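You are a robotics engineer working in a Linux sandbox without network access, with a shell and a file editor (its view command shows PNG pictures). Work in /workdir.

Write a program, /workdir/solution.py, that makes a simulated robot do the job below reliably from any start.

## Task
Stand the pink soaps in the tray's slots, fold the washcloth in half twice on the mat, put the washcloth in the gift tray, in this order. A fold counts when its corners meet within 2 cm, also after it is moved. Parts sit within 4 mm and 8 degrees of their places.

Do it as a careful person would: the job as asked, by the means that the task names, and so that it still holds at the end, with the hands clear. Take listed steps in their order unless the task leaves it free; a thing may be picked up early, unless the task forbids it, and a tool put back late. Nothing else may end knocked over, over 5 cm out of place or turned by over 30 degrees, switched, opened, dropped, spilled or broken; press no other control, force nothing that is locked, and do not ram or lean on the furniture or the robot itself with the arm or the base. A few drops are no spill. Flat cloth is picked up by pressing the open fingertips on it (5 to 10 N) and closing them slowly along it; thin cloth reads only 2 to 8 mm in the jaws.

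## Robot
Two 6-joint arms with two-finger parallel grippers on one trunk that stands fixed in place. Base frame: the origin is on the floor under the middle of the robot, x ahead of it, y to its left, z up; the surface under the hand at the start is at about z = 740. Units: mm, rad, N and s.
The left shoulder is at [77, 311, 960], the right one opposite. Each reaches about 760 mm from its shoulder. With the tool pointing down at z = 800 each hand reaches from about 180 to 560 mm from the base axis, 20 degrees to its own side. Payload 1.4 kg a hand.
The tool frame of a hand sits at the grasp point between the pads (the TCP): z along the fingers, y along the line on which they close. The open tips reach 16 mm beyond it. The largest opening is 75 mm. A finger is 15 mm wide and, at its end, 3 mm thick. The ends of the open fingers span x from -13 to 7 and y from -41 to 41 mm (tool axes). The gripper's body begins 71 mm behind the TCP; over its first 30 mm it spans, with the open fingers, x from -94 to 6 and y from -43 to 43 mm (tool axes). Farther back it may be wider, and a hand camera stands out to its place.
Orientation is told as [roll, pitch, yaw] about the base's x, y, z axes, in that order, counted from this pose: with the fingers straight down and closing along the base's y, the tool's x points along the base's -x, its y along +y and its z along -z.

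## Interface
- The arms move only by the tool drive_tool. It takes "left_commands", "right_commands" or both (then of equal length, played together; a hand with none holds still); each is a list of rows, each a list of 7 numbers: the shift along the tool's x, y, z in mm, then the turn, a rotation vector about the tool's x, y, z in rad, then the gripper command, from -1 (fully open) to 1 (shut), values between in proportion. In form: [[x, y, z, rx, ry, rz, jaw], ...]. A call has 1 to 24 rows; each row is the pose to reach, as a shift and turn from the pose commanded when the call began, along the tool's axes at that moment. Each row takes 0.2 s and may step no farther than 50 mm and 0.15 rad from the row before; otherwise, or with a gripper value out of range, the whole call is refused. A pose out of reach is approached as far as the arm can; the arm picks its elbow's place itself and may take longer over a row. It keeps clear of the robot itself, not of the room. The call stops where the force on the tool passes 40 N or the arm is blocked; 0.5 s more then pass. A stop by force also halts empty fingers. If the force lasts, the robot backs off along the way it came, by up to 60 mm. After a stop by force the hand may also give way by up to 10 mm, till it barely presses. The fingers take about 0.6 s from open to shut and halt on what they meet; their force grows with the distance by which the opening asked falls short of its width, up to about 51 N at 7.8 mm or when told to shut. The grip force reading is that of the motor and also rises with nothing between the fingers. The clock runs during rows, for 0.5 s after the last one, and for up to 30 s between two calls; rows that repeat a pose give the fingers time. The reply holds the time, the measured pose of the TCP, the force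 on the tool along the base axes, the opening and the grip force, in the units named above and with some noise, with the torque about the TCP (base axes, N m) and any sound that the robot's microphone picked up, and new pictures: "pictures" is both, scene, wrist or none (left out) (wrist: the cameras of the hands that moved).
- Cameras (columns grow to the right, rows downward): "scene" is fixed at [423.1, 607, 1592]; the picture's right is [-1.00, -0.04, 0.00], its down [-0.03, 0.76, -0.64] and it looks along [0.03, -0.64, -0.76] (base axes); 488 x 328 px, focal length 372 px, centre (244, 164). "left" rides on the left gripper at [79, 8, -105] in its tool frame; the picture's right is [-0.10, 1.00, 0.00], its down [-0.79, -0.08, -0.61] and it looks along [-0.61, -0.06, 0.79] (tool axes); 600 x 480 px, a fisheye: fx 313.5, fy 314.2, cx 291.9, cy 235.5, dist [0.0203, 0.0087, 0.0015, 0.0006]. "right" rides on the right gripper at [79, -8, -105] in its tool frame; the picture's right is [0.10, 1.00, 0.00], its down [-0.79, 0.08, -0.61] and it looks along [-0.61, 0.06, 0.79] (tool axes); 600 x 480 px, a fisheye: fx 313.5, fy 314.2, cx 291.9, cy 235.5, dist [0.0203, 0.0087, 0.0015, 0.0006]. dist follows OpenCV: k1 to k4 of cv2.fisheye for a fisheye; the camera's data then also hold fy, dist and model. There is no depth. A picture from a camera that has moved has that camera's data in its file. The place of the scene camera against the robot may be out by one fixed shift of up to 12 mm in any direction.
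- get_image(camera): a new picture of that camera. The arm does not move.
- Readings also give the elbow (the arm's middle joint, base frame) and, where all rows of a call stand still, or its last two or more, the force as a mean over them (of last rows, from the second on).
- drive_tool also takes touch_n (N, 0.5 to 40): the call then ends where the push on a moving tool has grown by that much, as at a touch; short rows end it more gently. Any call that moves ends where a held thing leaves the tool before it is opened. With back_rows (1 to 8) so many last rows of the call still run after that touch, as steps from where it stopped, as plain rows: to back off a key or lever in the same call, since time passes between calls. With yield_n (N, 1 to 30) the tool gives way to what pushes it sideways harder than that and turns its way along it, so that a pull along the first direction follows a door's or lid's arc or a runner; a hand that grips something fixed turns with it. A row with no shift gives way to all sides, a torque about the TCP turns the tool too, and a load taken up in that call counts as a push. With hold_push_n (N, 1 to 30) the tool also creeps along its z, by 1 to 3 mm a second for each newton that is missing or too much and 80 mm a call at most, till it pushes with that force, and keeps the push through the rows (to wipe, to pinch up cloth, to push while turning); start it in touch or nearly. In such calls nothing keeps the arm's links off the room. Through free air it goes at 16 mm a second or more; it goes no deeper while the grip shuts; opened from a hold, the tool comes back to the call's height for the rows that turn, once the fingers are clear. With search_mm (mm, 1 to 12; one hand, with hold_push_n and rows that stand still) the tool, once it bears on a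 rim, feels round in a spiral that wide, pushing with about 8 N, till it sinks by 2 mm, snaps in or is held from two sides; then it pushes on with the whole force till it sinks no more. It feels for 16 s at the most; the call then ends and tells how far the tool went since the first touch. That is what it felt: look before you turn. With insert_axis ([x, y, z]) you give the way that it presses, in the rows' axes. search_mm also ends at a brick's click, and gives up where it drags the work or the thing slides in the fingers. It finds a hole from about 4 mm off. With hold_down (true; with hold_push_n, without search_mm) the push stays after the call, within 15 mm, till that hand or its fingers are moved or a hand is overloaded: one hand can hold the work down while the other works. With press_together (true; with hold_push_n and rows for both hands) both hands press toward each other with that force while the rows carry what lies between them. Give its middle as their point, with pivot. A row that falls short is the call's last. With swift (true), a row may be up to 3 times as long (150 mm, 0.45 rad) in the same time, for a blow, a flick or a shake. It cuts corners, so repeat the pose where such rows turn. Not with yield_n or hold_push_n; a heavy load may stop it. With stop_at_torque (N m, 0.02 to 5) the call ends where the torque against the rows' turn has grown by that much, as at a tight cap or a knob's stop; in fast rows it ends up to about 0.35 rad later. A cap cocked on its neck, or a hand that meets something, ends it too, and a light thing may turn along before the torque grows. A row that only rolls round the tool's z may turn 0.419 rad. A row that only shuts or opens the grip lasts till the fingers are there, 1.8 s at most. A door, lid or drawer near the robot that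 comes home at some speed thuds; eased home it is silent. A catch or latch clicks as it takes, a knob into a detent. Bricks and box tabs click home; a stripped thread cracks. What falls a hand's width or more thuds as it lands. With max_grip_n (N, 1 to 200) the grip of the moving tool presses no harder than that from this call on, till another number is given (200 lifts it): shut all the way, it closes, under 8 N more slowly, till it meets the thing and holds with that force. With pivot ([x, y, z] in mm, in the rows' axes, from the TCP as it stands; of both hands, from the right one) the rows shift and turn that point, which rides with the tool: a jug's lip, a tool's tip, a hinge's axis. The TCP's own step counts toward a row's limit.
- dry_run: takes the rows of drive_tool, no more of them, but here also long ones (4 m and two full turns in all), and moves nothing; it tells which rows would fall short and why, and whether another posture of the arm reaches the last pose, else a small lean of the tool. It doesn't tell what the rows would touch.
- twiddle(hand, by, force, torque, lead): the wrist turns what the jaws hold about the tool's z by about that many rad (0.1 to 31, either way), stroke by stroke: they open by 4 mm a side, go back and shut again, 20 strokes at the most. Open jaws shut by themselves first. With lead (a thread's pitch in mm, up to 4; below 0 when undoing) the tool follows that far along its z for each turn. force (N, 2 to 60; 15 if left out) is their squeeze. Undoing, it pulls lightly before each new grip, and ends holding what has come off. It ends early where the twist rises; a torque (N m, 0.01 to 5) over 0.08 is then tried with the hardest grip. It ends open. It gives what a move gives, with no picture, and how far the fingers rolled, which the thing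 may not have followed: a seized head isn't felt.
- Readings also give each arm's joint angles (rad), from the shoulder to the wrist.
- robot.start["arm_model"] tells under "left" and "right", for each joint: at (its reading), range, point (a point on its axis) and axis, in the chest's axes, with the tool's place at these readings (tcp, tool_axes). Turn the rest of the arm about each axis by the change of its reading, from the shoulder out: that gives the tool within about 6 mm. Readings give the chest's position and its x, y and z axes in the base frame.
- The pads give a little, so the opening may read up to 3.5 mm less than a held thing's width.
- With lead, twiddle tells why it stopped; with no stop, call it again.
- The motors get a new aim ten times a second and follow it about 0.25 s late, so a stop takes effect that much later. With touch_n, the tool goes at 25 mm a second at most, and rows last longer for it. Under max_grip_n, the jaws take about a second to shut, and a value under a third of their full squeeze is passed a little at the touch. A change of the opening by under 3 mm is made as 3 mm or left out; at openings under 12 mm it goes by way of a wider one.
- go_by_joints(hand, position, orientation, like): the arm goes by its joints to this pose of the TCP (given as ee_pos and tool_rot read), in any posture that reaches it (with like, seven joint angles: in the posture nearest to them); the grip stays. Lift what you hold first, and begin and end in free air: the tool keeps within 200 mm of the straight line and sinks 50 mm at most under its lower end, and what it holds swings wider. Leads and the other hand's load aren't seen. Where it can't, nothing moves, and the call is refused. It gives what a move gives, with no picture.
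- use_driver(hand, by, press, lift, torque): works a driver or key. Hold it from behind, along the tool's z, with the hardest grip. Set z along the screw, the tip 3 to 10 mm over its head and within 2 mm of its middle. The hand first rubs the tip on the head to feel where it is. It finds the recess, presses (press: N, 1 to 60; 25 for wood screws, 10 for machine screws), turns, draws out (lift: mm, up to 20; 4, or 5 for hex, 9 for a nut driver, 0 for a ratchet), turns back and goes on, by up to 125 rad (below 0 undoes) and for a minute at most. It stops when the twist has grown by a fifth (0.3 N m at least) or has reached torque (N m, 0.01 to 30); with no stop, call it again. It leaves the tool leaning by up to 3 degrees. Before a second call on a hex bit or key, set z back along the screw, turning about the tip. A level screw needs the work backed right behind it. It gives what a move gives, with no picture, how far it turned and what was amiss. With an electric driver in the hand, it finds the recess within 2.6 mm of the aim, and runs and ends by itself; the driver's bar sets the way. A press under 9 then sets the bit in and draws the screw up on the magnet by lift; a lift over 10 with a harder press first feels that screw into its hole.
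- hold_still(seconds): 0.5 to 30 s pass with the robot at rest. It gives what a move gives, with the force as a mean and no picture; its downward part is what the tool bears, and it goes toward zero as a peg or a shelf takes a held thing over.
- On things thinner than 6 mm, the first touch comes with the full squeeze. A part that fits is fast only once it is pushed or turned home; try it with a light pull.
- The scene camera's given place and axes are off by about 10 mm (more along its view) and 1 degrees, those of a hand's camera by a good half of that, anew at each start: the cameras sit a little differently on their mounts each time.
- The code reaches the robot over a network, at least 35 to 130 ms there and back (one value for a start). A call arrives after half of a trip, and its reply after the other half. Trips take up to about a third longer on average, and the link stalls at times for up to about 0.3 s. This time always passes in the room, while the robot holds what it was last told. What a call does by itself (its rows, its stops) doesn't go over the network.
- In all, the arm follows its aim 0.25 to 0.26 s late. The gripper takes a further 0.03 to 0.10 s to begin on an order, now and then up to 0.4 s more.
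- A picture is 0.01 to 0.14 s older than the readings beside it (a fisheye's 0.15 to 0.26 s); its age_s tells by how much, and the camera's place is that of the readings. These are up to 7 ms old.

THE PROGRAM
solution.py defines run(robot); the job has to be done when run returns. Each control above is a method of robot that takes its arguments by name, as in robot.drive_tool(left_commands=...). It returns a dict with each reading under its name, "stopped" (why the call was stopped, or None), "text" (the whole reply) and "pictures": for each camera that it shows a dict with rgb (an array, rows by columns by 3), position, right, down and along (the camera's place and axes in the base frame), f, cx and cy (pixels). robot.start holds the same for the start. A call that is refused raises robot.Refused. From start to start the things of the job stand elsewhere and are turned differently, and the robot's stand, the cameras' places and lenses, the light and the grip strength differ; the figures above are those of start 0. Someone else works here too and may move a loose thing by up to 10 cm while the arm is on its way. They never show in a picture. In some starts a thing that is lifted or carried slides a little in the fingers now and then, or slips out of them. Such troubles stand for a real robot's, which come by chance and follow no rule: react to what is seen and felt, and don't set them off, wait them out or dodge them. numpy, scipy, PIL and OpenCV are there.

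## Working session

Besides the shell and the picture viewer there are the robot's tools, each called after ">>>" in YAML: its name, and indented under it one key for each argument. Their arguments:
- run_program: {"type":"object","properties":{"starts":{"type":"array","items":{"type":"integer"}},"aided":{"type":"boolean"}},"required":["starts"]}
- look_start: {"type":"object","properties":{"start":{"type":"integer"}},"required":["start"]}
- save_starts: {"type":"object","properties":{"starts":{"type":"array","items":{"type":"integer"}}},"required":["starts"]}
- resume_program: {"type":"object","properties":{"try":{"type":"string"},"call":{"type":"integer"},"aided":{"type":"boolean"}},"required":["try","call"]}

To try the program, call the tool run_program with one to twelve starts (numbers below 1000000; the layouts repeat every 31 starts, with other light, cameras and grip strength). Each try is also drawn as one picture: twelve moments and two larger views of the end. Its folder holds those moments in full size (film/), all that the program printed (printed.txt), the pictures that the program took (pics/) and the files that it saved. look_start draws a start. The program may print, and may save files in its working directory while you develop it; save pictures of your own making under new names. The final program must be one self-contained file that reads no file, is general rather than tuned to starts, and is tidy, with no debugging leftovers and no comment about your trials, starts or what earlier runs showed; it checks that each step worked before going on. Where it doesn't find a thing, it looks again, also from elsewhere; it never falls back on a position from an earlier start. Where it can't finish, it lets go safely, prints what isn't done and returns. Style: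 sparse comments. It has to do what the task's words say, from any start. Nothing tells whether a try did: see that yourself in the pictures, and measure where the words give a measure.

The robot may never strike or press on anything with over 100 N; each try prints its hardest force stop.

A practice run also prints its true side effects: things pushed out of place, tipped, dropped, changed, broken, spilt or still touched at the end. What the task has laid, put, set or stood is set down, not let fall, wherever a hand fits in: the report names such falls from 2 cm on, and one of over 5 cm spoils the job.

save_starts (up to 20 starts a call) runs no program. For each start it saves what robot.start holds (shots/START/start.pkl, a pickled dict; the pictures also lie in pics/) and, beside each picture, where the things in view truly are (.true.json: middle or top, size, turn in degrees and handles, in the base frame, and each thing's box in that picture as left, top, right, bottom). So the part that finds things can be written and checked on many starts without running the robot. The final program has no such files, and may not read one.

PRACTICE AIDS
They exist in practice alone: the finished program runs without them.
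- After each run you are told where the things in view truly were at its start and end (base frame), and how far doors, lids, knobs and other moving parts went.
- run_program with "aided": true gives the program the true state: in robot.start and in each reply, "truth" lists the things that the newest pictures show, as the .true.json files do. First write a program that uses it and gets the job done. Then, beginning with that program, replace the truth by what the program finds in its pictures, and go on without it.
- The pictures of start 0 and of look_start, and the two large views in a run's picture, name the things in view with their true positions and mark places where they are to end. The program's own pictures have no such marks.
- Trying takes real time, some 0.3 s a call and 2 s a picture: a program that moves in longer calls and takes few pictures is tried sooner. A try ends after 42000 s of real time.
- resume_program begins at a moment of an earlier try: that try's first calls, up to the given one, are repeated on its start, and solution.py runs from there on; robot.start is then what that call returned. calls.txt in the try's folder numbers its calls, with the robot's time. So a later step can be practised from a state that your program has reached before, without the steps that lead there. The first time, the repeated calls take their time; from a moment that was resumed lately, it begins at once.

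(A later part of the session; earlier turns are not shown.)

```bash
cd /workdir; cat src/c_robot.py
```

```text
# ---------------------------------------------------------------- the arms

JOINT_LAG = np.array([3.7, 12.0, 5.5, 4.0, 4.5, 5.5]) * 1e-3
JOINT_STIFFNESS = np.array([80, 80, 80, 15, 10, 10]) * 1e3
OPEN_TIPS = np.array([[5.7, -39.0, 13.5], [5.7, 39.0, 13.5]])
FINGERTIP = np.array([0.0, 0.0, FINGER_REACH])
# An arm's errors: shift and turn of its base, joint offsets, shift and turn of its camera, play of its first joint.
ERROR_SIGMAS = np.r_[12, 6, 4, [0.012] * 3, 0.01, 0.02, 0.02, 0.05, 0.015, 0.04, [6] * 3, [0.009] * 3, 0.003]
# A finger's section at its tip and at its root: z, its ends in x, its thickness.
FINGER_SECTIONS = np.array([[FINGER_REACH, -8, 7, 3], [-68, -70, 7, 16]])
HAND_BALLS = np.array([[x, y, -82, 16] for x in (-82, -44, -6) for y in (-38, 0, 38)]
                      + [[-44, 0, -118, 36], [-44, 0, -160, 36]]
                      + [[x, 0, -122, 10] for x in (15, 35, 55)] + [[88, 0, -118, 22]], float)
MOUNTING_PLATE = Box((np.array([45.0, 0.0, 860.0]), np.eye(3)), [136, 400, 40])
LINE_OF_SIGHT = unit([-0.33, 0.0, 0.94])


def pose_of(vector):
    return vector[:3], rot(vector[3:6])


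def finger_points(opening, count=8):
    """Points along the edges of the two fingers."""
    z, back, front, thick = np.linspace(*FINGER_SECTIONS, count).T
    return np.array([np.c_[np.concatenate([back, front] * 2), sign * (opening / 2 + np.r_[0 * z, 0 * z, thick, thick]), np.tile(z, 4)]
                     for sign in (-1, 1)])


class Arm:
    """One arm. Joint angles are as the motors read them, poses are where the hand truly is.

    The joints are soft, so the command (aim) leads the wanted angles (goal) by what friction holds
    back (way), by a learnt correction (trim) and by what it takes to press on something (push).
    """

    def __init__(self, name, start):
        self.name, self.side = name, SIDE[name]
        self.errors = np.zeros(len(ERROR_SIGMAS))
        self.way = np.zeros(6)
        self.white = self.hidden = self.tips = None
        self.load = np.zeros((0, 3))
        self.mounts = []
        self.read(start)
        self.restart()
        self.jaw = self.width

    def read(self, reply):
        q = np.delete(reply[self.name + "_joint angles"], 2)
        roll, pitch, yaw = reply[self.name + "_tool_rot"]
        (p, R), points, axes = chain(self.side, q)
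        miss = np.r_[reply[self.name + "_ee_pos"] - p, rotvec(rot_z(yaw) @ rot_y(pitch) @ rot_x(roll) @ TOOL_DOWN @ R.T)]
        weight = np.repeat([1 / 0.1, 1 / 0.0015], 3)
        J = np.vstack([np.cross(axes, p - points).T, axes.T]) * weight[:, None]
        self.q = q + np.linalg.solve(J.T @ J + np.eye(6) / 0.0008 ** 2, J.T @ (miss * weight))
        self.width = reply[self.name + "_width"]
        self.force = np.array(reply.get(self.name + "_mean force", reply[self.name + "_force"]), float)

    def restart(self):
        """After a stop the robot's command is where the hand has got to."""
        self.goal, self.aim = self.q, chain(self.side, self.q)[0]
        self.trim, self.push, self.checks = np.zeros(6), np.zeros(3), 0

    def check_aim(self):
        """In free air the readings tell where the command must be."""
        told = chain(self.side, self.q + JOINT_LAG * self.way)[0]
        self.checks = self.checks + 1 if norm(told[0] - self.aim[0]) < 20 else 0
        self.aim = blend(self.aim, told, max(1 / (self.checks + 1), 0.15))

    def base_error(self):
        shift, turn = pose_of(self.errors)
        return arm_base(self.side) + shift - turn @ arm_base(self.side), turn

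    def offsets(self, way):
        return self.errors[6:12] + np.r_[self.errors[18] * way, np.zeros(5)]

    def pose_at(self, q, way=0.0):
        return compose(self.base_error(), chain(self.side, q + self.offsets(way))[0])

    @property
    def pose(self):
        return self.pose_at(self.q, self.way[0])

    @property
    def target(self):
        return self.pose_at(self.goal, self.way[0])

    @property
    def tip(self):
        return to_world(self.pose, FINGERTIP)

    def joints(self, pose, way=0.0):
        return solve_joints(self.side, compose(inverse(self.base_error()), pose)) - self.offsets(way)

    def margin(self, pose):
        return joint_margin(self.joints(pose))

    def body(self, q, opening=None, load=None):
        """Balls that cover the arm, the hand, its camera and its load: centres and radii."""
        tool, joints, axes = chain(self.side, q + self.offsets(0))
        ends = np.moveaxis(joints, -2, 0)
        links = [a + t * (b - a) for a, b, n in zip(ends[1:], ends[2:], (3, 6, 2)) for t in np.linspace(0, 1, n + 1)[1:]]
        links.append(ends[4] + 52 * self.side * axes[..., 4, :])
        fingers = finger_points(self.width if opening is None else opening).reshape(-1, 3)
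        hand = np.vstack([HAND_BALLS[:, :3], fingers, self.load if load is None else load])
        centres = np.concatenate([np.stack(links, -2), carried(tool, hand)], -2)
        radii = np.r_[[45] * 3, [38] * 9, HAND_BALLS[:, 3], np.zeros(len(hand) - len(HAND_BALLS))]
        return to_world(self.base_error(), centres), radii

    def mount(self):
        shifts, turns = zip(*self.mounts)
        return np.mean(shifts, axis=0), rot(np.mean([rotvec(R @ turns[0].T) for R in turns], axis=0)) @ turns[0]

    def eye(self):
        """The camera's pose in the tool's frame."""
        return compose(self.mount(), pose_of(self.errors[12:18]))

    def camera_pose(self, given, q, way):
        on_tool = compose(inverse(chain(self.side, q)[0]), given)
        return compose(self.pose_at(q, way), compose(on_tool, pose_of(self.errors[12:18])))

    def error_twists(self, camera, q, way, about):
        """How a point that rides with the camera moves with each of the arm's errors."""
        _, points, axes = chain(self.side, q + self.offsets(way))
        joints = [twist(a, p, about) for a, p in zip(axes, points)]
        base = frame_twists((arm_base(self.side), np.eye(3)), about)
        return np.array(base + joints + frame_twists(camera, about) + [way * joints[0]]).T

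    def lead_to(self, q, jaw, push):
        """The command that leads on to these joint angles: a pose and an opening."""
        self.way = np.clip(self.way + (q - self.goal) / 0.0015, -1, 1)
        self.goal, self.jaw, self.push = q, jaw, push
        tool, points, axes = chain(self.side, q)
        torque = np.cross(axes, to_world(tool, FINGERTIP) - points) @ push
        self.aim = chain(self.side, q + JOINT_LAG * self.way + self.trim + torque / JOINT_STIFFNESS)[0]
        return self.aim, jaw


def in_sight(rays, R):
    """Whether the camera of a hand that is turned by R shows what lies along these rays, past the open fingers."""
    across, aside, _ = np.moveaxis(unit(rays) @ R, -1, 0)
    return (across < 0.03) & (np.abs(aside) < 0.62) & (across > np.where(np.abs(aside) > 0.42, -0.6, -0.47))


def drive_row(origin, pose, opening):
    p, R = compose(inverse(origin), pose)
    return [*p, *rotvec(R), float(np.clip(1 - 2 * opening / FULL_OPENING, -1, 1))]


def rows_needed(a, b):
    return int(max(norm(b[0] - a[0]) / 48, norm(rotvec(b[1] @ a[1].T)) / 0.125)) + 1


def pace(paths, step):
    """Resample joint paths of equal length into rows of at most step mm that ease in and out."""
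    effort = 1e-6
    for arm, path in paths.items():
        p, R = chain(arm.side, path)[0]
        turn = np.maximum(np.linalg.norm(np.diff(R, axis=0), axis=(1, 2)) / np.sqrt(2), np.abs(np.diff(path, axis=0)).max(1))
        effort = np.maximum(effort, np.maximum(norm(np.diff(p, axis=0)) / step, turn / min(0.11, 0.006 * step)))
    done = np.r_[0, np.cumsum(effort)]
    speeds = np.ones(int(np.ceil(done[-1] + (1.0 if done[-1] > 0.5 else 0))))
    speeds[[0, -1]] = 0.5
    marks = np.cumsum(speeds) / speeds.sum() * done[-1]
    return {arm: np.array([np.interp(marks, done, joint) for joint in path.T]).T for arm, path in paths.items()}


class Rig:
    """The robot's two arms and three cameras, and what they have to keep clear of."""

    def __init__(self, robot):
        self.robot = robot
        self.left, self.right = self.arms = [Arm(name, robot.start) for name in SIDE]
        self.mat, self.looks = None, 0
        self.scene_pose = given_pose(self.picture("scene"))
        self.scene_white = None
        for arm in self.arms:
            arm.mounts.append(compose(inverse(chain(arm.side, arm.q)[0]), given_pose(self.picture(arm.name))))

    def other(self, arm):
        return self.left if arm is self.right else self.right

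    def room(self, body, things=(), floor=MAT_Z):
        """How far a body keeps from the walls, the robot's plate, a level floor and some things."""
        centres, radii = body
        gaps = [centres[..., 2] - floor] + [thing.gap(centres) for thing in (MOUNTING_PLATE, *things)]
        if self.mat is not None:
            local = to_local(self.mat, centres)
            gaps += [local[..., 1] - BENCH_RIGHT, BENCH_BACK - local[..., 0]]
        return (np.min(gaps, axis=0) - radii).min(-1)

    def gap(self, joints):
        """The room between the two arms at these joint angles; an arm that isn't named stays where it is."""
        (a, first), (b, second) = (arm.body(joints.get(arm, arm.q)) for arm in self.arms)
        some = (first > 0) | (np.arange(len(first)) % 8 == 3), (second > 0) | (np.arange(len(second)) % 8 == 3)
        apart = norm(a[..., some[0], None, :] - b[..., None, some[1], :])
        return (apart - np.maximum(first[some[0], None], 8) - np.maximum(second[some[1]], 8)).min((-1, -2))

    def call(self, control, **arguments):
        reply = getattr(self.robot, control)(**arguments)
        _T['n'] += 1; _T['t'] = reply.get('time_s', _T['t']); _T['truth'] = reply.get('truth') or _T.get('truth')  #dev
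        if reply['stopped'] or 'reach' in reply['text'] or 'sound' in reply['text'] or 'heard' in reply['text']: note('  !', [l for l in reply['text'].split('\n') if not l.startswith(('left_', 'right_', 'chest', 'time', 'left joints', 'right joints'))])  #dev
        if "left_ee_pos" in reply:
            for arm in self.arms:
                arm.read(reply)
        return reply

    def play(self, paths, jaws=None, pushes=None, **options):
        """Play rows of joint angles. Openings and pushes are given for each row, or reached evenly. False if stopped."""
        count = len(next(iter(paths.values())))
        stops = {}
        for arm, path in paths.items():
            jaw, push = (jaws or {}).get(arm, arm.jaw), np.asarray((pushes or {}).get(arm, arm.push), float)
            stops[arm] = [(arm.aim, arm.jaw), *map(arm.lead_to, path, jaw if np.ndim(jaw) else np.linspace(arm.jaw, jaw, count + 1)[1:],
                                                   push if push.ndim > 1 else np.linspace(arm.push, push, count + 1)[1:])]
        splits = np.max([[rows_needed(a[0], b[0]) for a, b in zip(own, own[1:])] for own in stops.values()], axis=0)
        stops = {arm: own[:1] + [(blend(a[0], b[0], (k + 1) / n), b[1]) for a, b, n in zip(own, own[1:], splits) for k in range(n)]
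                 for arm, own in stops.items()}
        for part in np.array_split(np.arange(splits.sum()), np.ceil(splits.sum() / 24)):
            commands = {arm.name + "_commands": [drive_row(own[part[0]][0], *own[i + 1]) for i in part] for arm, own in stops.items()}
            if self.call("drive_tool", **commands, **options)["stopped"]:
                for arm in paths:
                    arm.restart()
                return False
        return True

    def stay(self, arms, rows, jaws=None, pushes=None, **options):
        return self.play({arm: [arm.goal] * rows for arm in arms}, jaws, pushes, **options)

    def path_through(self, arm, poses):
        """Joint angles along straight lines from the hand's target through some poses."""
        stops = [arm.target] + list(poses)
        dense = [blend(a, b, t) for a, b in zip(stops, stops[1:]) for t in np.linspace(0, 1, 9)[1:]]
        path, way = [arm.goal], arm.way[0]
        for pose in dense:
            way = np.clip(way + (arm.joints(pose, way)[0] - path[-1][0]) / 0.006, -1, 1)
            path.append(arm.joints(pose, way))
        if joint_margin(np.array(path)).min() < -0.12 or norm(arm.pose_at(path[-1])[0] - stops[-1][0]) > 20:
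            raise Surprise("a place is out of the %s arm's reach" % arm.name)

    def follow(self, routes, step=25.0, jaws=None, pushes=None, **options):
        """Move the hands in straight lines through lists of poses of equal length."""
        return self.play(pace({arm: self.path_through(arm, poses) for arm, poses in routes.items()}, step), jaws, pushes, **options)

    def settle(self, goals, tolerance=1.5, tries=3):
        """Come down onto poses, again and again from the same side, till the readings agree with them sideways."""
        for attempt in range(tries):
            paths = {}
            for arm, pose in goals.items():
                if attempt == 0 or self.miss(arm, pose) > tolerance:
                    q = arm.joints(pose, 1.0)
                    lift = arm.joints(shifted(pose, 14 * UP), 1.0) - q
                    back = np.where(lift > 0, 1, -1) * np.maximum(np.abs(lift), 0.014) * [0, 1, 1, 1, 1, 1] - [0.008, 0, 0, 0, 0, 0]
                    if attempt:
                        arm.trim = np.clip(arm.trim + (q - arm.q) * (1.0 if attempt == 1 else 0.6), -0.04, 0.04)
                    start = pace({arm: np.array([arm.goal, q + back])}, 25.0)[arm]
                    paths[arm] = list(start) + [q + back * t for t in (1.0, 0.6, 0.25, 0.0)]
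            if not paths:
                break
            count = max(map(len, paths.values()))
            self.play({arm: path[:1] * (count - len(path)) + path for arm, path in paths.items()})
            note('   settle', *[(np.r_[arm.pose[0] - pose[0], np.degrees(rotvec(arm.pose[1] @ pose[1].T))]) for arm, pose in goals.items()])  #dev

    def miss(self, arm, pose):
        return max(norm((arm.pose[0] - pose[0])[:2]), 60 * norm(rotvec(arm.pose[1] @ pose[1].T)))

    def swing(self, goals, jaws=None, floor=800.0):
        """Travel by the joints, bending the way till it clears the walls, the other arm and all that is lower than floor."""
        t = np.linspace(0, 1, 25)[:, None]
        paths = {arm: arm.goal + t * (q - arm.goal) for arm, q in goals.items()}
        bends = np.random.default_rng(0).normal(size=(400, 6)) * np.linspace(0, 0.55, 400)[:, None]
        for arm, straight in paths.items():
            best = -np.inf
            for bend in bends:
                path = straight + np.sin(np.pi * t) * bend
                if joint_margin(path).min() >= min(0.0, joint_margin(straight).min()):
                    rooms = np.array([self.room(arm.body(path), floor=floor), self.gap({**paths, arm: path})])
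                    wanted = np.minimum(np.minimum(rooms[:, :1] + 120 * t.T, rooms[:, -1:] + 120 * (1 - t.T)), 35)
                    if (rooms - wanted).min() > best:
                        best, chosen = (rooms - wanted).min(), path
                    if best > -3:
                        break
            if best < -3: note('  swing shortfall', arm.name, best)  #dev
            if best < -25:
                raise Trouble("the %s arm has no free way" % arm.name)
            paths[arm] = chosen
            arm.trim = np.zeros(6)
        if not self.play(pace(paths, 36.0), jaws, {arm: np.zeros(3) for arm in goals}):
            return False
        for arm in goals:
            arm.check_aim()
        return True

    def rest_joints(self, arm):
        yaw = 0.45 if arm is self.left else -0.1
        return solve_joints(arm.side, (arm_base(arm.side) + rot_z(yaw) @ [215, 0, 50], hand_turn(yaw, 0.15)))

    def park(self, *arms):
        goals = {arm: self.rest_joints(arm) for arm in arms if np.abs(arm.q - self.rest_joints(arm)).max() > 0.1}
        if goals:
            self.swing(goals)

    def draw_back(self):
        """Open and lift the hands that are down on the bench."""
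        for arm in self.arms:
            if arm.tip[2] < MAT_Z + 45:
                self.stay([arm], 3, {arm: max(arm.width, 30)}, {arm: np.zeros(3)})
                self.play(pace({arm: np.array([arm.q, arm.joints(shifted(arm.pose, 70 * UP))])}, 18))

    def picture(self, camera):
        return self.call("get_image", camera=camera)["pictures"][camera]

    def view(self, arm):
        picture = self.picture(arm.name)
        pose = arm.camera_pose(given_pose(picture), arm.q, arm.way[0])
        view = View(picture, pose, arm.white, self.hidden_by_fingers(arm, picture))
        view.source = (picture, pose, arm.white, self.hidden_by_fingers(arm, picture))  #dev
        return view

    def look(self, arm, target, distance, count, radius=0.0):
        """Views from above of all within a radius of a point, at about that distance and from places well apart."""
        random = np.random.default_rng(self.looks)
        self.looks += 1
        yaw, lean, roll, reach, x, y = random.uniform([-np.pi, -0.4, -0.4, 0.8, -0.6, -0.6], [np.pi, 1.2, 0.4, 1.25, 0.6, 0.6], (6000, 6)).T
        R = hand_turn(yaw, lean) @ rot_x(roll)
        eye = target + radius * np.c_[x, y, 0 * x] - R @ LINE_OF_SIGHT * distance * reach[:, None]
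        q = arm.joints((eye - R @ arm.eye()[0], R))
        fine = joint_margin(q) > 0.1
        fine[fine] = (self.room(arm.body(q[fine], FULL_OPENING), floor=800) > 30) & (self.gap({arm: q[fine]}) > 40)
        ring = np.arange(12) * np.pi / 6
        rays = target + radius * np.c_[np.cos(ring), np.sin(ring), 0 * ring] - eye[fine, None]
        shown = in_sight(rays, R[fine])
        worth = shown * -unit(rays)[..., 2] * np.minimum(distance / norm(rays), 1) ** 0.5
        q, eye, seen, views = q[fine], eye[fine], np.zeros(len(ring)), []
        for _ in range(count if fine.any() else 0):
            apart = np.min([norm(eye - view.pose[0]) / distance for view in views] + [np.full(len(q), 0.6)], axis=0)
            need = 0.35 ** seen
            best = np.argmax(3 * worth @ need / need.sum() + (1 if radius else 2) * apart - 0.12 * norm(q - arm.q))
            self.swing({arm: q[best]}, {} if len(arm.load) else {arm: FULL_OPENING})
            seen += shown[best]
            views.append(self.view(arm))
        return views

    def look_from(self, arm, target, side, points, floor=785.0):
        """A close view of a target and some points about it, as nearly from a given side as the arm allows."""
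        random = np.random.default_rng(self.looks)
        self.looks += 1
        yaw, lean, roll, distance, x, y = random.uniform([-np.pi, -0.9, -0.7, 150, -0.16, -0.35], [np.pi, 1.2, 0.7, 280, 0.25, 0.35], (80000, 6)).T
        R = hand_turn(yaw, lean) @ rot_x(roll)
        back = -turned(R, unit(LINE_OF_SIGHT + np.c_[x, y, 0 * x]))
        eye = target + back * distance[:, None]
        costs = np.where(in_sight(points - eye[:, None], R).all(-1), norm(back - side) + distance / 700, np.inf)
        some = np.argsort(costs)[:4000]
        q = arm.joints((eye[some] - R[some] @ arm.eye()[0], R[some]))
        fine = (joint_margin(q) > 0.08) & np.isfinite(costs[some])
        fine[fine] = (self.room(arm.body(q[fine], FULL_OPENING), floor=floor) > 25) & (self.gap({arm: q[fine]}) > 40)
        if not fine.any():
            raise Surprise("the %s hand can't get a close view" % arm.name)
        self.swing({arm: q[fine][np.argmin(costs[some][fine] + 0.04 * norm(q[fine] - arm.q))]}, {arm: FULL_OPENING}, floor)
        return self.view(arm)

    def hidden_by_fingers(self, arm, picture):
        if arm.hidden is None:
            return None
        hidden = arm.hidden.astype(np.uint8)
        lens = View(picture, arm.eye(), arm.white)
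        if arm.width < FULL_OPENING - 3:
            hidden[:int(lens.project([0, 0, -68])[1]) - 25] = 0
        for points in filter(len, [*finger_points(max(arm.width, 0)), arm.load]):
            cv2.fillConvexPoly(hidden, cv2.convexHull(np.int32(lens.project(points))), 1)
        return cv2.dilate(hidden, disc(3)) > 0

    def scene_view(self):
        picture = self.picture("scene")
        view = View(picture, self.scene_pose, self.scene_white, self.hidden_by_arms(View(picture, self.scene_pose, 0)))
        view.source = (picture, self.scene_pose, self.scene_white, view.open < 0.5)  #dev
        return view

    def hidden_by_arms(self, view):
        hidden = np.zeros(view.grey.shape, np.uint8)
        for arm in self.arms:
            for centre, radius in zip(*arm.body(arm.q)):
                depth = to_local(view.pose, centre)[2]
                if depth > 100:
                    cv2.circle(hidden, tuple(map(int, view.project(centre))), int((radius + 14) * view.focal[0] / depth), 1, -1)
        return hidden > 0


# ---------------------------------------------------------------- calibration

class Survey:
    """Finds the arms' and cameras' errors, and the mat, from how the mat looks at various poses of the hands."""

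    def __init__(self, rig):
        self.rig = rig
        self.sights, self.misfits = [], []
        self.mat = self.first_mat = None

    def run(self):
        rig = self.rig
        rig.stay(rig.arms, 2, {arm: FULL_OPENING for arm in rig.arms})
        rig.park(*rig.arms)
        rig.mat = self.mat = self.first_mat = self.locate_mat()
        for arm in rig.arms:
            self.tour(arm)
            rig.park(arm)
        self.align_scene()
        rig.mat = self.mat

    def locate_mat(self):
        rig = self.rig
        fit = find_mat(rig.scene_view())
        for arm, yaw in itertools.product(rig.arms, (0.6, 0.0)):
            if fit is None:
                turn = -arm.side * yaw
                rig.swing({arm: solve_joints(arm.side, (arm_base(arm.side) + rot_z(turn) @ [300, 0, 70], hand_turn(turn, 0.15)))})
                fit = find_mat(rig.view(arm))
                rig.park(arm)
        if fit is None:
            raise Trouble("the mat was not found")
        return at_height(fit.pose[0], MAT_Z), rot_z(heading(fit.pose[1][:, 0]))

    def outlooks(self, arm, count):
        """Joint angles, as unlike as possible, at which the camera has the mat in sight; in the order of a short tour."""
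        random = np.random.default_rng(count)
        options = []
        for _ in range(2500):
            yaw, lean, roll, height = random.uniform([-2, -0.35, -0.45, 885], [2, 0.75, 0.45, 1010])
            R = hand_turn(yaw - 0.6 * arm.side, lean) @ rot_x(roll)
            aim = R @ LINE_OF_SIGHT
            eye = self.mat[0] + [*random.uniform(-50, 50, 2), 0] - aim * (height + (R @ arm.eye()[0])[2] - MAT_Z) / -aim[2]
            pose = eye - R @ arm.eye()[0], R
            q = arm.joints(pose)
            if joint_margin(q) > 0.12 and aim[2] < -0.6 and eye[2] > 900 and pose[0][0] > 240 and abs(q[5]) < 1.5 and q[0] > -0.3:
                if self.rig.room(arm.body(q), floor=800) > 45 and self.rig.gap({arm: q}) > 50:
                    options.append(q)
        if len(options) < count:
            raise Trouble("the %s hand can't get a view of the mat" % arm.name)
        options = np.array(options)
        chosen = [options[norm(options - np.median(options, axis=0)).argmin()]]
        while len(chosen) < count:
            chosen.append(options[norm((options[:, None] - chosen) * [1.5, 1, 1, 1, 1.5, 0.6]).min(1).argmax()])
        order, left = [chosen[0]], chosen[1:]
        while left:
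            order.append(left.pop(int(np.argmin([np.abs(q - order[-1]).max() for q in left]))))
        return order

    def tour(self, arm):
        """Look at the mat from more and more places, till enough of the sights agree."""
        rig, shots = self.rig, []
        for count in (9, 6, 5):
            for q in self.outlooks(arm, count):
                rig.swing({arm: q}, floor=830)
                picture = rig.picture(arm.name)
                shots.append((picture, arm.q, arm.way[0]))
                arm.mounts.append(compose(inverse(chain(arm.side, arm.q)[0]), given_pose(picture)))
            keep('tour_' + arm.name, shots[-count:])  #dev
            self.digest(arm, shots)
            if sum(sight[0] is arm and misfit < 10 for sight, misfit in zip(self.sights, self.misfits)) >= 7:
                return
        raise Trouble("the %s hand's camera doesn't show the mat well enough" % arm.name)

    def digest(self, arm, shots):
        views = [View(picture, given_pose(picture)) for picture, _, _ in shots]
        arm.white = np.median([view.white for view in views], axis=0)
        arm.tips, gripper = fingertips([view.grey / view.level for view in views])
        arm.hidden = cv2.dilate(gripper.astype(np.uint8), disc(2)) > 0
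        arm.lens = views[0]
        for reaches in (None, (12, 8, 5, 3, 3)):
            self.sights = [sight for sight in self.sights if sight[0] is not arm]
            for picture, q, way in shots:
                view = View(picture, arm.camera_pose(given_pose(picture), q, way), arm.white, arm.hidden)
                fit = find_mat(view) if reaches is None else Fit([view], mat_model, self.mat, [8, 8, 8, 0.03, 0.03, 0.03], reaches)
                if fit is not None and fit.support >= 70 and norm(fit.pose[0] - self.mat[0]) < 90:
                    self.sights.append((arm, given_pose(picture), q, way, compose(inverse(view.pose), fit.pose), fit.information))
            self.solve()
        note(arm.name, 'errors', arm.errors[:3], np.degrees(arm.errors[3:12]), arm.errors[12:15], np.degrees(arm.errors[15:]), 'misfits', np.array(self.misfits), 'mat', self.mat[0], np.degrees(heading(self.mat[1][:, 0])))  #dev

    def solve(self):
        arms, size = self.rig.arms, len(ERROR_SIGMAS)
        prior = np.r_[ERROR_SIGMAS, ERROR_SIGMAS, 30, 30, 0.05] ** -2
        for iteration in range(10):
            drift = np.r_[arms[0].errors, arms[1].errors, (self.mat[0] - self.first_mat[0])[:2], rotvec(self.mat[1] @ self.first_mat[1].T)[2]]
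            H, b = np.diag(prior), prior * drift
            self.misfits = []
            for arm, given, q, way, relative, information in self.sights:
                camera = arm.camera_pose(given, q, way)
                centre, R = compose(camera, relative)
                miss = np.r_[centre - self.mat[0], rotvec(R @ self.mat[1].T)]
                miss[5] = wrap(miss[5], np.pi / 2)
                shake = np.array(frame_twists(camera, centre)).T * np.repeat([0.35, 0.0008], 3)
                W = np.linalg.inv(shake @ shake.T + 0.4 ** 2 * np.linalg.inv(information + np.diag(np.repeat([1e-4, 1.0], 3))))
                self.misfits.append(np.sqrt(miss @ W @ miss))
                W = W / (1 + miss @ W @ miss / (16 + 1e4 * 0.2 ** iteration))
                J = np.zeros((6, len(prior)))
                J[:, arms.index(arm) * size + np.arange(size)] = arm.error_twists(camera, q, way, centre)
                J[[0, 1, 5], [-3, -2, -1]] = -1
                H, b = H + J.T @ W @ J, b + J.T @ W @ miss
            for index, arm in enumerate(arms):
                if arm.tips is not None:
                    miss = self.tip_miss(arm, np.zeros(6))
                    J = np.zeros((4, len(prior)))
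                    J[:, index * size + np.arange(12, 18)] = np.array([self.tip_miss(arm, 1e-4 * e) - miss for e in np.eye(6)]).T / 1e-4
                    weight = 0.3 / (1 + miss @ miss / (25 + 1e4 * 0.2 ** iteration))
                    H, b = H + weight * J.T @ J, b + weight * J.T @ miss
            step = -np.linalg.solve(H, b)
            for index, arm in enumerate(arms):
                arm.errors = arm.errors + step[index * size:(index + 1) * size]
            self.mat = self.mat[0] + [*step[-3:-1], 0], rot_z(step[-1]) @ self.mat[1]

    def tip_miss(self, arm, change):
        arm.lens.pose = compose(arm.mount(), pose_of(arm.errors[12:18] + change))
        return (arm.lens.project(OPEN_TIPS) - arm.tips).ravel()

    def align_scene(self):
        view = self.rig.scene_view()
        fit = find_mat(view)
        self.rig.scene_white = view.white
        if fit is not None and norm(fit.pose[0] - self.mat[0]) < 90:
            self.rig.scene_pose = compose(self.mat, compose(inverse(fit.pose), view.pose))
```

```bash
cd /workdir; cat src/d_soaps.py; cat dev/hooks.py; cat dev/l.sh dev/lg.sh
```

```text
# ---------------------------------------------------------------- planning the soaps' ways

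HOVER = 60.0
SOAP_GRIP_N = 30
GRASP_KINDS = [(across, lean) for across in (0, 1) for lean in np.radians(np.arange(-50, 66, 5))]
STANDING_TWINS = rot_z(np.array([0, np.pi]))
LYING_TWINS = np.array([rot_y(a) @ twin for a in np.arange(4) * np.pi / 2 for twin in STANDING_TWINS])
NO_LOAD = np.zeros((0, 3))


def grasp_on_soap(across, lean):
    """The tool's pose in the soap's frame, with the fingers on its broad faces or across its width."""
    R = hand_turn(across * np.pi / 2, lean)
    return np.array([0, 0, 20.0]) - 9 * R[:, 2] * [1, 1, 0], R


def grasp_width(across):
    return 2 * SOAP_HALF[1 - across]


def slot_pose(tray, index):
    """Where a soap is when it stands in a slot."""
    return compose(tray, (np.array([SLOT_X, SLOT_YS[index], TRAY_FLOOR + SOAP_HALF[2]]), np.eye(3)))


def tray_box(tray):
    return Box(compose(tray, (UP * TRAY_HEIGHT / 2, np.eye(3))), [*TRAY_HALF, TRAY_HEIGHT / 2])


def grasp_costs(rig, arm, places, twins, grasp, width, things):
    """How awkward a grasp is at each twin of each place of a soap."""
    p, R = np.array([place[0] for place in places]), np.array([place[1] for place in places])
    pose = compose((p[:, None], R[:, None] @ twins), grasp)
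    low, high = (arm.joints(shifted(pose, z * UP)) for z in (0, HOVER))
    margin = np.minimum(joint_margin(low), joint_margin(high))
    costs, fine = np.full(margin.shape, np.inf), margin > 0.04
    if fine.any():
        centres, radii = arm.body(low[fine], width + 20, NO_LOAD)
        room = np.minimum(rig.room((centres + np.where(radii > 0, 0, 9)[:, None] * UP, radii), things),
                          rig.room(arm.body(high[fine], width + 20, NO_LOAD), things))
        cost = 0.6 * np.arccos(-grasp[1][2, 2]) ** 2 + 8 * np.maximum(0.3 - margin[fine], 0) + 0.4 * np.maximum(9 - room, 0)
        costs[fine] = np.where(room > 3, cost + width / 300, np.inf)
    return costs


def resting_places(mat, things):
    """Free, level places on the bench where a soap can be stood on its way."""
    places = []
    for x, y in itertools.product(np.arange(-130, 240, 35), np.arange(-400, 300, 35)):
        centre, edge = to_world(mat, [x, y, 0]), max(abs(x), abs(y)) - MAT_HALF
        if abs(edge) > 32 and all(thing.gap(at_height(centre, 750)) > 52 for thing in things):
            centre[2] = (MAT_Z if edge < 0 else TABLE_Z) + SOAP_HALF[2]
            places += [(centre, rot_z(yaw)) for yaw in np.arange(6) * np.pi / 6]
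    return places


class Ways:
    """The easiest ways into one slot, straight or by standing a soap down and taking it anew."""

    def __init__(self, rig, slot, things):
        self.rig, self.things = rig, things
        self.places = [slot] + resting_places(rig.mat, things)
        self.grasps = [(arm, grasp_on_soap(*kind), grasp_width(kind[0])) for arm in rig.arms for kind in GRASP_KINDS]
        costs = np.array([grasp_costs(rig, arm, self.places, STANDING_TWINS, *rest, things).min(1) for arm, *rest in self.grasps])
        self.from_place = np.r_[0.0, np.full(len(self.places) - 1, np.inf)]
        for _ in range(3):
            self.from_place[1:] = 2.0 + (costs[:, 1:] + (costs + self.from_place).min(1)[:, None]).min(0)
        self.from_grasp = (costs + self.from_place).min(1)

    def pick(self, soap, things, blocked):
        """The whole cost, the arm, the twin of the soap's pose, the grasp on that and its width. Poses like the blocked ones cost more."""
        twins = STANDING_TWINS if abs(soap[1][2, 1]) < 0.7 else LYING_TWINS
        costs = np.array([grasp_costs(self.rig, arm, [soap], twins, *rest, things)[0] for arm, *rest in self.grasps])
        costs += self.from_grasp[:, None]
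        turns = soap[1] @ twins @ np.array([grasp[1] for _, grasp, _ in self.grasps])[:, None]
        for p, R in blocked:
            costs += 3 * (norm(p - soap[0]) < 60) * ((turns * R).sum((-1, -2)) > 2.3)
        index, twin = np.unravel_index(costs.argmin(), costs.shape)
        arm, grasp, width = self.grasps[index]
        return costs.min(), arm, (soap[0], soap[1] @ twins[twin]), grasp, width

    def place(self, arm, grasp, width):
        """Where to stand a soap that is held so, and whether that is the slot; None if nowhere."""
        costs = grasp_costs(self.rig, arm, self.places, STANDING_TWINS, grasp, width, self.things) + np.minimum(self.from_place, 50)[:, None]
        index, twin = np.unravel_index(costs.argmin(), costs.shape)
        centre, R = self.places[index]
        return ((centre, R @ STANDING_TWINS[twin]), index == 0) if np.isfinite(costs.min()) else None


# ---------------------------------------------------------------- the soaps

SLOT_DEPTH = TRAY_HEIGHT - TRAY_FLOOR
SLOT_SEARCH = [(0, 0), (0, 0), (2.5, 0), (-2.5, 0), (0, 2), (0, -2), (5, 0), (-5, 0), (2.5, 2), (-2.5, -2), (2.5, -2), (-2.5, 2)]


class Soaps:
    """Stands the soaps in the tray's slots."""

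    def __init__(self, rig):
        self.rig = rig
        self.tray, self.filled, self.loose, self.heaps = None, [], [], []
        self.held = self.grasp = self.pattern = None
        self.blocked = []

    def run(self):
        surprises = 0
        self.take_stock()
        while len(self.filled) < len(SLOT_YS):
            try:
                self.advance()
                if len(self.filled) == len(SLOT_YS):
                    self.inspect_tray()
            except Surprise as surprise:
                note('SURPRISE', surprise)  #dev
                surprises += 1
                if surprises > 14:
                    raise Trouble(str(surprise))
                self.take_stock()

    def things(self, without=None):
        soaps = [slot_pose(self.tray, i) for i in self.filled] + [soap for soap in self.loose if soap is not without]
        return [tray_box(self.tray)] + self.heaps + [Box(soap, SOAP_HALF) for soap in soaps]

    def inspect_tray(self):
        """Find the tray and which of its slots are filled; gives the views taken."""
        rig = self.rig
        rig.park(*rig.arms)
        views = [rig.scene_view()]
        first = find_tray(views, self.tray, self.filled)
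        spots = [pose[0] for pose in (first and first.pose, self.tray) if pose]
        for spot in spots + [to_world(rig.mat, [x, -290, 0]) for x in (0, 150, -100)]:
            close = rig.look(rig.right, at_height(spot, 765), 320, 3, 140)
            views += close
            fit = find_tray(close, self.tray, self.filled) if close else None
            keep_views('tray', views, fit and fit.pose)  #dev
            if fit:
                snap_fit('tray', fit, 260, 1)  #dev
                self.tray = fit.pose
                self.filled = [i for i in range(len(SLOT_YS)) if self.slot_is_filled(close, i)]
                note('tray', show_pose(self.tray), fit.support, fit.in_sight, self.filled)  #dev
                rig.park(rig.right)
                return views
        raise Trouble("the tray was not found")

    def check_tray(self):
        """Inspect the tray if the scene camera shows it elsewhere."""
        fit = find_tray([self.rig.scene_view()], self.tray, self.filled)
        note('  tray?', fit and norm(tray_box(fit.pose).corners() - tray_box(self.tray).corners()).max())  #dev
        if fit and norm(tray_box(fit.pose).corners() - tray_box(self.tray).corners()).max() > 20:
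            self.inspect_tray()

    def slot_is_filled(self, views, index):
        soap = slot_pose(self.tray, index)
        points = to_world(soap, np.array(list(itertools.product((-20, 0, 20), (-7, 7), (8, 22)))))[None]
        cover = hull(views, [soap_mask(view, norm(view.pose[0] - soap[0])) for view in views], points, 0.5).mean()
        note('  slot cover', index, cover)  #dev
        return cover > 0.65

    def take_stock(self):
        rig = self.rig
        views = self.inspect_tray()
        wanted = len(SLOT_YS) - len(self.filled) - (self.held is not None)
        outlooks = [(rig.left, -80, 270), (rig.left, 90, 260), (rig.left, 0, 60), (rig.right, 120, -60), (rig.right, -80, -200), (rig.left, 0, 420)]
        for count, (arm, x, y) in enumerate(outlooks):
            rig.park(rig.other(arm))
            views += rig.look(arm, to_world(rig.mat, [x, y, 20]), 330, 2, 110)
            if count:
                self.loose = [soap for soap in find_soaps(views) if all(norm(soap[0] - slot_pose(self.tray, i)[0]) > 20 for i in self.filled)]
                if len(self.loose) >= wanted:
                    break
        keep_views('stock', views, self.tray, self.loose)  #dev
        self.heaps = [find_heap(views, [view.yellow() for view in views], 785),
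                      find_heap(views, [without_holes(view.green() * view.open) for view in views], 772)]
        note('heaps', [int(h.mask.sum() * 25) for h in self.heaps])  #dev

    def advance(self):
        """Bring one soap into a slot, or a step nearer to it."""
        rig = self.rig
        if not self.loose and self.held is None:
            raise Surprise("no more soaps were found")
        empty = [i for i in range(len(SLOT_YS)) if i not in self.filled]
        for slot in sorted(empty, key=lambda i: -norm(slot_pose(self.tray, i)[0] - arm_base(-1))):
            ways = Ways(rig, slot_pose(self.tray, slot), self.things())
            if self.held is not None:
                break
            picks = [ways.pick(soap, self.things(soap), self.blocked) for soap in self.loose]
            best = int(np.argmin([pick[0] for pick in picks]))
            if np.isfinite(picks[best][0]):
                note('PICK slot', slot, picks[best][0], picks[best][1].name, show_pose(picks[best][2]), picks[best][4], np.degrees(np.arccos(-picks[best][3][1][2, 2])))  #dev
                self.loose.pop(best)
                self.take(*picks[best][1:])
                ways.things = self.things()
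                break
        else:
            raise Trouble("no soap can be brought to the slots that are still empty")
        arm, width, in_hand = self.held
        target = ways.place(arm, inverse(in_hand), width) or ways.place(arm, self.grasp, width)
        if target is None:
            raise Trouble("there is nowhere to stand the soap that is held")
        note('PLACE', show_pose(target[0]), target[1])  #dev
        if target[1]:
            self.insert(target[0], slot)
        else:
            self.stand_down(target[0])

    def take(self, arm, soap, grasp, width):
        rig = self.rig
        rig.park(rig.other(arm))
        rig.swing({arm: arm.joints(shifted(compose(soap, grasp), HOVER * UP))}, {arm: width + 20})
        view = rig.view(arm)
        fit = fit_resting_soap([view], soap, 4, (14, 9, 6, 4, 3, 3))
        keep_views('hover', [view], soap)  #dev
        if fit is None or norm(fit.pose[0] - soap[0]) > 12:
            raise Surprise("a soap is no longer where it was")
        note('hover', diff(fit.pose, soap), fit.support, fit.in_sight, fit.cover)  #dev
        soap = fit.pose
        pose = compose(soap, grasp)
        rig.settle({arm: shifted(pose, 32 * UP)}, 1.5)
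        if not rig.follow({arm: [pose]}, 14) or arm.pose[0][2] > pose[0][2] + 9:
            self.blocked.append(pose)
            self.withdraw(arm, pose)
            raise Surprise("the fingers met something on the way to a soap")
        rig.stay([arm], 6, {arm: [0] * 6}, max_grip_n=SOAP_GRIP_N)
        note('gripped', arm.width, diff(arm.pose, pose))  #dev
        if abs(arm.width - width + 1) > 4:
            rig.stay([arm], 3, {arm: min(arm.width + 20, FULL_OPENING)})
            self.withdraw(arm, pose)
            raise Surprise("the fingers missed a soap")
        close = rig.view(arm)
        keep_views('closed', [close], arm.pose, soap, grasp)  #dev
        guess = Pattern(view, soap).follow(close, compose(arm.pose, self.squared(compose(inverse(arm.pose), soap), grasp)), arm.pose[1], turns=False)
        fit = Fit([close.unmasked()], soap_model, guess, [0.7, 0.5, 0.7, 0.003, 0.004, 0.003], (4, 3, 3), arm.pose[1])
        note('in hand', diff(fit.pose, soap), fit.support)  #dev
        self.grasp, self.pattern = grasp, Pattern(close, fit.pose)
        self.hold(arm, width, compose(inverse(arm.pose), fit.pose))
        self.withdraw(arm, pose)
        self.check_grip()

    @staticmethod
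    def squared(in_hand, grasp):
        """A soap's pose in the hand once the fingers have centred it and turned it to their faces."""
        ideal = inverse(grasp)[1]
        return in_hand[0] * [1, 0, 1], rot_y(rotvec(in_hand[1] @ ideal.T)[1]) @ ideal

    def hold(self, arm, width, in_hand):
        self.held, arm.load = (arm, width, in_hand), Box(in_hand, SOAP_HALF).corners()

    def withdraw(self, arm, pose):
        self.rig.follow({arm: [shifted(pose, HOVER * UP)]}, 18, pushes={arm: np.zeros(3)})

    def check_grip(self):
        arm, width, _ = self.held
        if abs(arm.width - width + 1) > 4:
            self.held, arm.load = None, NO_LOAD
            self.rig.stay([arm], 3, {arm: FULL_OPENING})
            raise Surprise("a soap slipped out of the fingers")

    def measure_held(self):
        """Look at the soap in the hand; gives the view."""
        self.check_grip()
        arm, width, in_hand = self.held
        view = self.rig.view(arm)
        keep_views('over', [view], arm.pose, in_hand, self.tray)  #dev
        self.hold(arm, width, compose(inverse(arm.pose), self.pattern.follow(view, compose(arm.pose, in_hand), arm.pose[1])))
        return view

    def hover_over(self, target):
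        """Carry the soap over a place and look at both."""
        arm, _, in_hand = self.held
        self.rig.swing({arm: arm.joints(shifted(compose(target, inverse(in_hand)), HOVER * UP))})
        return self.measure_held()

    def let_go(self, pose):
        arm, width, _ = self.held
        self.rig.stay([arm], 4, {arm: width + 14}, {arm: np.zeros(3)})
        self.held, arm.load = None, NO_LOAD
        self.withdraw(arm, pose)

    def stand_down(self, target):
        rig, arm = self.rig, self.held[0]
        view = self.hover_over(target)
        around = Grid(target[0], 30, 3).points(TABLE_Z + 2)
        if view.look_up((1 - view.plain()) * view.lit * view.open, around).mean() > 0.2:
            raise Surprise("something lies where a soap was to be stood")
        pose = compose(target, inverse(self.held[2]))
        rig.follow({arm: [shifted(pose, 10 * UP)]}, 18)
        rig.follow({arm: [pose]}, 6, pushes={arm: -2.5 * UP})
        soap = compose(arm.pose, self.held[2])
        note('stood', diff(soap, target))  #dev
        self.let_go(pose)
        self.loose.append((at_height(soap[0], target[0][2]), rot_z(heading(soap[1][:, 0]))))

    def give_up(self):
        """Stand a soap that is still held on a free place."""
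        if self.held is not None:
            arm, width, in_hand = self.held
            places = resting_places(self.rig.mat, self.things())
            costs = grasp_costs(self.rig, arm, places, STANDING_TWINS, inverse(in_hand), width, self.things())
            index, twin = np.unravel_index(costs.argmin(), costs.shape)
            if np.isfinite(costs.min()):
                self.stand_down((places[index][0], places[index][1] @ STANDING_TWINS[twin]))

    def insert(self, target, slot):
        rig, (arm, width, _) = self.rig, self.held
        model = functools.partial(tray_model, filled=self.filled)
        for offset in SLOT_SEARCH:
            view = self.hover_over(target)
            fit = Fit([view], model, self.tray, [4, 4, 1.5, 0.005, 0.005, 0.02], (10, 6, 4, 3, 3))
            snap_fit('slot', fit, False, 1)  #dev
            note('slot', offset, diff(fit.pose, self.tray), fit.support, fit.in_sight)  #dev
            if fit.support < max(25, 0.25 * fit.in_sight):
                raise Surprise("the tray is no longer where it was")
            place = compose(compose(fit.pose, compose(inverse(self.tray), target)), (np.array([*offset, 0.0]), np.eye(3)))
            pose = compose(place, inverse(self.held[2]))
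            rig.settle({arm: shifted(pose, (SLOT_DEPTH + 5) * UP)}, 0.7, 4)
            entered = rig.follow({arm: [shifted(pose, (SLOT_DEPTH - 12) * UP)]}, 6) and arm.pose[0][2] < pose[0][2] + SLOT_DEPTH - 5.5
            note('entering', diff(compose(arm.pose, self.held[2]), place), arm.force)  #dev
            if entered and rig.follow({arm: [pose]}, 6, pushes={arm: -3 * UP}) and arm.pose[0][2] < pose[0][2] + 5:
                note('seated', diff(compose(arm.pose, self.held[2]), place), arm.force)  #dev
                self.check_grip()
                self.let_go(pose)
                view = rig.view(arm)
                keep_views('released', [view], arm.pose, place)  #dev
                if not self.slot_is_filled([view], slot):
                    raise Surprise("a soap did not stay in its slot")
                soap = self.pattern.follow(view, place, arm.pose[1], above=5)
                if soap[0][2] < place[0][2] + 6:
                    self.filled.append(slot)
                    return
                note('SITS HIGH')  #dev
                self.take(arm, soap, self.grasp, width)
            else:
                self.withdraw(arm, pose)
        raise Surprise("a soap does not go into its slot")


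import pickle, os, time
np.set_printoptions(precision=2,suppress=True,linewidth=220)
_T={'t':0.0,'n':0,'k':0}
def note(*a):
    s=' '.join(f'{x:.2f}' if isinstance(x,(float,np.floating)) else str(x) for x in a)
    if '/runs/' in os.getcwd():
        with open('log.txt','a') as f: f.write(f"[{_T['n']} {_T['t']:.0f}s] {s}\n")
    else: print(s)
def keep(name,obj):
    if '/runs/' in os.getcwd():
        _T['k']+=1
        with open(f"k{_T['k']:03d}_{name}.pkl",'wb') as f: pickle.dump(obj,f)
def bgr(view): return np.clip(view.rgb[:,:,::-1]*190/view.level,0,255).astype(np.uint8)
def show_fit(fit,k=2,crop=False):
    out=[]
    for v in dict.fromkeys(m[0] for m in fit.marks):
        im=cv2.resize(bgr(v),None,fx=k,fy=k,interpolation=cv2.INTER_CUBIC)
        for m in fit.marks:
            if m[0] is not v: continue
            for a,b,f in zip(*m[1:]):
                if np.abs(a).max()>2000: continue
                cv2.circle(im,tuple(np.int32((a*k+(k-1)/2)*8)),7,(0,255,0) if f else (255,80,0),-1,cv2.LINE_AA,3)
                if f: cv2.circle(im,tuple(np.int32((b*k+(k-1)/2)*8)),5,(0,0,255),-1,cv2.LINE_AA,3)
        if crop:
            P=np.vstack([m[1] for m in fit.marks if m[0] is v]); c=np.int32((P.min(0)+P.max(0))/2*k); r=int(crop*k)
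            c=np.clip(c,0,im.shape[1::-1]); im=np.pad(im,((r,r),(r,r),(0,0)))[c[1]:c[1]+2*r,c[0]:c[0]+2*r]
        out.append(im)
    return out
def snap(name,im):
    if '/runs/' in os.getcwd():
        _T['k']+=1; cv2.imwrite(f"d{_T['k']:03d}_{name}.jpg",im,[cv2.IMWRITE_JPEG_QUALITY,88])
def calibrated(robot):
    rig=Rig(robot); key='/workdir/ck/cal_%s.pkl'%('_'.join('%.1f'%v for v in rig.scene_pose[0]))
    if os.path.exists(key):
        d=pickle.load(open(key,'rb'))
        for a in rig.arms: a.__dict__.update(d[a.name])
        rig.scene_pose,rig.scene_white,mat=d['scene']; rig.mat=mat
        for a in rig.arms:
            if robot.start[a.name+'_gripper_force']>15: a.jaw=0
        if robot.start['time_s']<1: rig.stay(rig.arms,2,{a:75 for a in rig.arms}); rig.park(*rig.arms)
    else:
        Survey(rig).run(); mat=rig.mat
        d={a.name:{k:getattr(a,k) for k in ('errors','white','hidden','tips','mounts')} for a in rig.arms}; d['scene']=(rig.scene_pose,rig.scene_white,mat)
        pickle.dump(d,open(key,'wb'))
    return rig,mat
def truth(name,key=None):
    return [t for t in (_T.get('truth') or []) if t['name']==name and (key is None or key in t)]
def shot(rig,tag,cams=('scene','left','right')):
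    ims=[]
    for c in cams[::-1]:
        im=rig.picture(c)['rgb'][:,:,::-1]
        if c=='scene': im=cv2.resize(im[40:,90:400],None,fx=480/288,fy=480/288,interpolation=cv2.INTER_CUBIC)[:480]
        else: im=im[:400,60:540]; im=np.pad(im,((0,80),(0,0),(0,0)))
        ims.append(np.clip(im*(200/np.percentile(im,90)),0,255).astype(np.uint8))
    im=np.ascontiguousarray(np.hstack(ims[::-1])); cv2.putText(im,tag,(5,20),0,0.7,(0,0,255),2); snap(tag,im)
    t=truth('washcloth')
    note(tag,*[(a.name[0],np.round(a.pose[0]).astype(int).tolist(),round(a.width,1),np.round(a.force).astype(int).tolist()) for a in rig.arms],*([np.int32(t[0]['own_corners']).tolist(),t[0].get('lies_open'),t[0].get('top_z')] if t else []))
def snap_fit(tag,fit,crop=False,k=2):
    if _T.get('fits'):
        ims=show_fit(fit,k,crop); h=max(i.shape[0] for i in ims); im=np.hstack([np.pad(i,((0,h-i.shape[0]),(0,0),(0,0))) for i in ims])
        cv2.putText(im,'%s %d/%d'%(tag,fit.support,fit.in_sight),(5,20),0,0.6,(0,0,255),2); snap(tag,im); _T.setdefault('ims',[]).append(im)
def keep_views(tag,views,*more): keep(tag,([v.source for v in views],*more))
def show_pose(p): return np.r_[p[0],np.degrees(heading(p[1][:,0]))]
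def diff(a,b): return np.r_[to_local(b,a[0]),np.degrees(rotvec(b[1].T@a[1]))]
_MATS=[[x,y,0] for x in (388,438,488) for y in (-90,-40,10)]+[[423,-338,0],[387,-303,0]]
def true_corners(rig,fresh=True):
    if not _T.get('truth'): return None
    if fresh: rig.picture('scene')
    t=truth('washcloth')
    if not t: return None
    off=at_height(rig.mat[0]-min(_MATS,key=lambda p:norm(p-at_height(rig.mat[0],0))),0)
    return np.array(t[0]['own_corners'])+off
def cloth_truth(rig):
    C=true_corners(rig)
    if C is None: return ''
    fr=_T.get('frame')
    if fr is not None:
        D=C[:,:2]-fr[:2]; u=direction(fr[2]); C=np.c_[D@u,fr[3]*(D@(u[::-1]*[-1,1])),C[:,2]]
    return 'C '+' '.join('(%.0f,%.0f,%.0f)'%(c[0],c[1],c[2]-MAT_Z) for c in C)+' span %.0f'%max(norm((a-b)[:2]) for a in C for b in C)
def outline_picture(o,views):
    pts=o.grid.points(o.z); ims=[]
    for v in views:
        im=np.ascontiguousarray(v.look_up(bgr(v),pts))
        cv2.polylines(im,[np.int32((o.contour-o.grid.origin)/o.grid.step)[:,::-1]],True,(255,0,0),1)
        for p,h,d in o.corners():
            a=np.int32((p[:2]-o.grid.origin)/o.grid.step)[::-1]; cv2.circle(im,tuple(map(int,a)),4,(0,0,255),1)
        im=np.ascontiguousarray(im[::-1,::-1])
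        for p,h,d in o.corners():
            a=np.array(o.grid.shape)[::-1]-np.int32((p[:2]-o.grid.origin)/o.grid.step)[::-1]; cv2.putText(im,'%.1f'%d,(int(a[0])+5,int(a[1])),0,0.5,(0,0,255),1)
        ims.append(im[66:-66,66:-66])
    return np.hstack(ims)
def snap_outline(o,views): snap('outline',outline_picture(o,views))
def resumed(robot):
    rig,mat=calibrated(robot); soaps=Soaps(rig); key='/workdir/ck/tray_%s.pkl'%('_'.join('%.1f'%v for v in rig.scene_pose[0]))
    if os.path.exists(key): soaps.tray,soaps.filled,soaps.heaps=pickle.load(open(key,'rb'))
    else:
        import json,re
        S=int(re.search(r'start(\d+)',os.getcwd()).group(1))%31
        t=[x for c in ('scene','right','left') for x in json.load(open(f'/workdir/shots/{S}/pics/000_{c}.true.json'))['things'] if x['name']=='gift tray' and 'centre' in x][0]
        turn=[v for k,v in t.items() if 'turn' in k or 'yaw' in k][0]
        soaps.tray=(np.array(t.get('centre',t.get('top')),float),rot_z(np.radians(turn))); soaps.filled=[0,1,2,3]
        soaps.take_stock(); pickle.dump((soaps.tray,soaps.filled,[h.__dict__|{'grid':h.grid.__dict__} for h in soaps.heaps]),open(key,'wb'))
    for i,h in enumerate(soaps.heaps):
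        if isinstance(h,dict):
            g=Grid.__new__(Grid); g.__dict__.update(h['grid']); soaps.heaps[i]=Heap(g,h['mask'],h['top'])
    return rig,Washcloth(rig,soaps)
def collect(w,frame,corner,z,tag):
    rig=w.rig; place=placed(frame,[[*corner,0,0]],z)[0,:3]; arm=w.nearer_arm(place); views=[]; got=[]
    for u,v in ((0,0),(0.29,0.29),(0,1.0),(0.71,0.71),(1.2,0)):
        d=placed(frame,[[u*np.sign(corner[0]),v*np.sign(corner[1]),1,0]],0)[0,:3]-at_height(frame,0)
        views.append(rig.look_from(arm,place,unit(d))); e=views[-1].pose[0]
        got.append(np.r_[(in_frame(frame,e[:2])-corner)*np.sign(corner)/(e[2]-z),norm(e-place)/100].round(1).tolist())
    keep_views('rim_'+tag,views,frame,corner,z,true_corners(rig)); note('collected',tag,got)
def local_corners(rig,frame): return in_frame(frame,true_corners(rig)[:,:2])
def true_near(rig,frame,corner):
    C=true_corners(rig,False)
    if C is None: return ''
    L=np.c_[in_frame(frame,C[:,:2]),C[:,2]-MAT_Z]; L=L[norm(L[:,:2]-corner)<70]
    return 'true '+' '.join('(%.0f,%.0f,%.0f)'%tuple(c) for c in L[np.argsort(L[:,2])])
def cloth_only(robot):
    rig,mat=calibrated(robot); soaps=Soaps(rig); soaps.take_stock(); loose=soaps.loose
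    soaps.heaps+=[Box(s,SOAP_HALF) for s in loose]
    return rig,Washcloth(rig,soaps)
#!/bin/bash
# key lines of the cloth stage
/workdir/dev/lg.sh $1 ${2:-200} | sed -n '/SOAPS DONE/,$p' > /tmp/l.txt; [ -s /tmp/l.txt ] || /workdir/dev/lg.sh $1 ${2:-200} > /tmp/l.txt
grep -v "flat?\|] look\| plan\|pressed\|folded?\|widths\|] tray\|heaps\|left the tool" /tmp/l.txt | sed 's/^\[\([0-9]*\) [0-9]*s\]/\1/'
#!/bin/bash
# compact log of a run
cut -c1-${2:-200} /workdir/runs/$1/log.txt | grep -v "settle\|slot cover\|  soap " | sed 's/np.float32//g; s/array//g; s/  */ /g; s/(\[ */[/g; s/ *\])/]/g'
```

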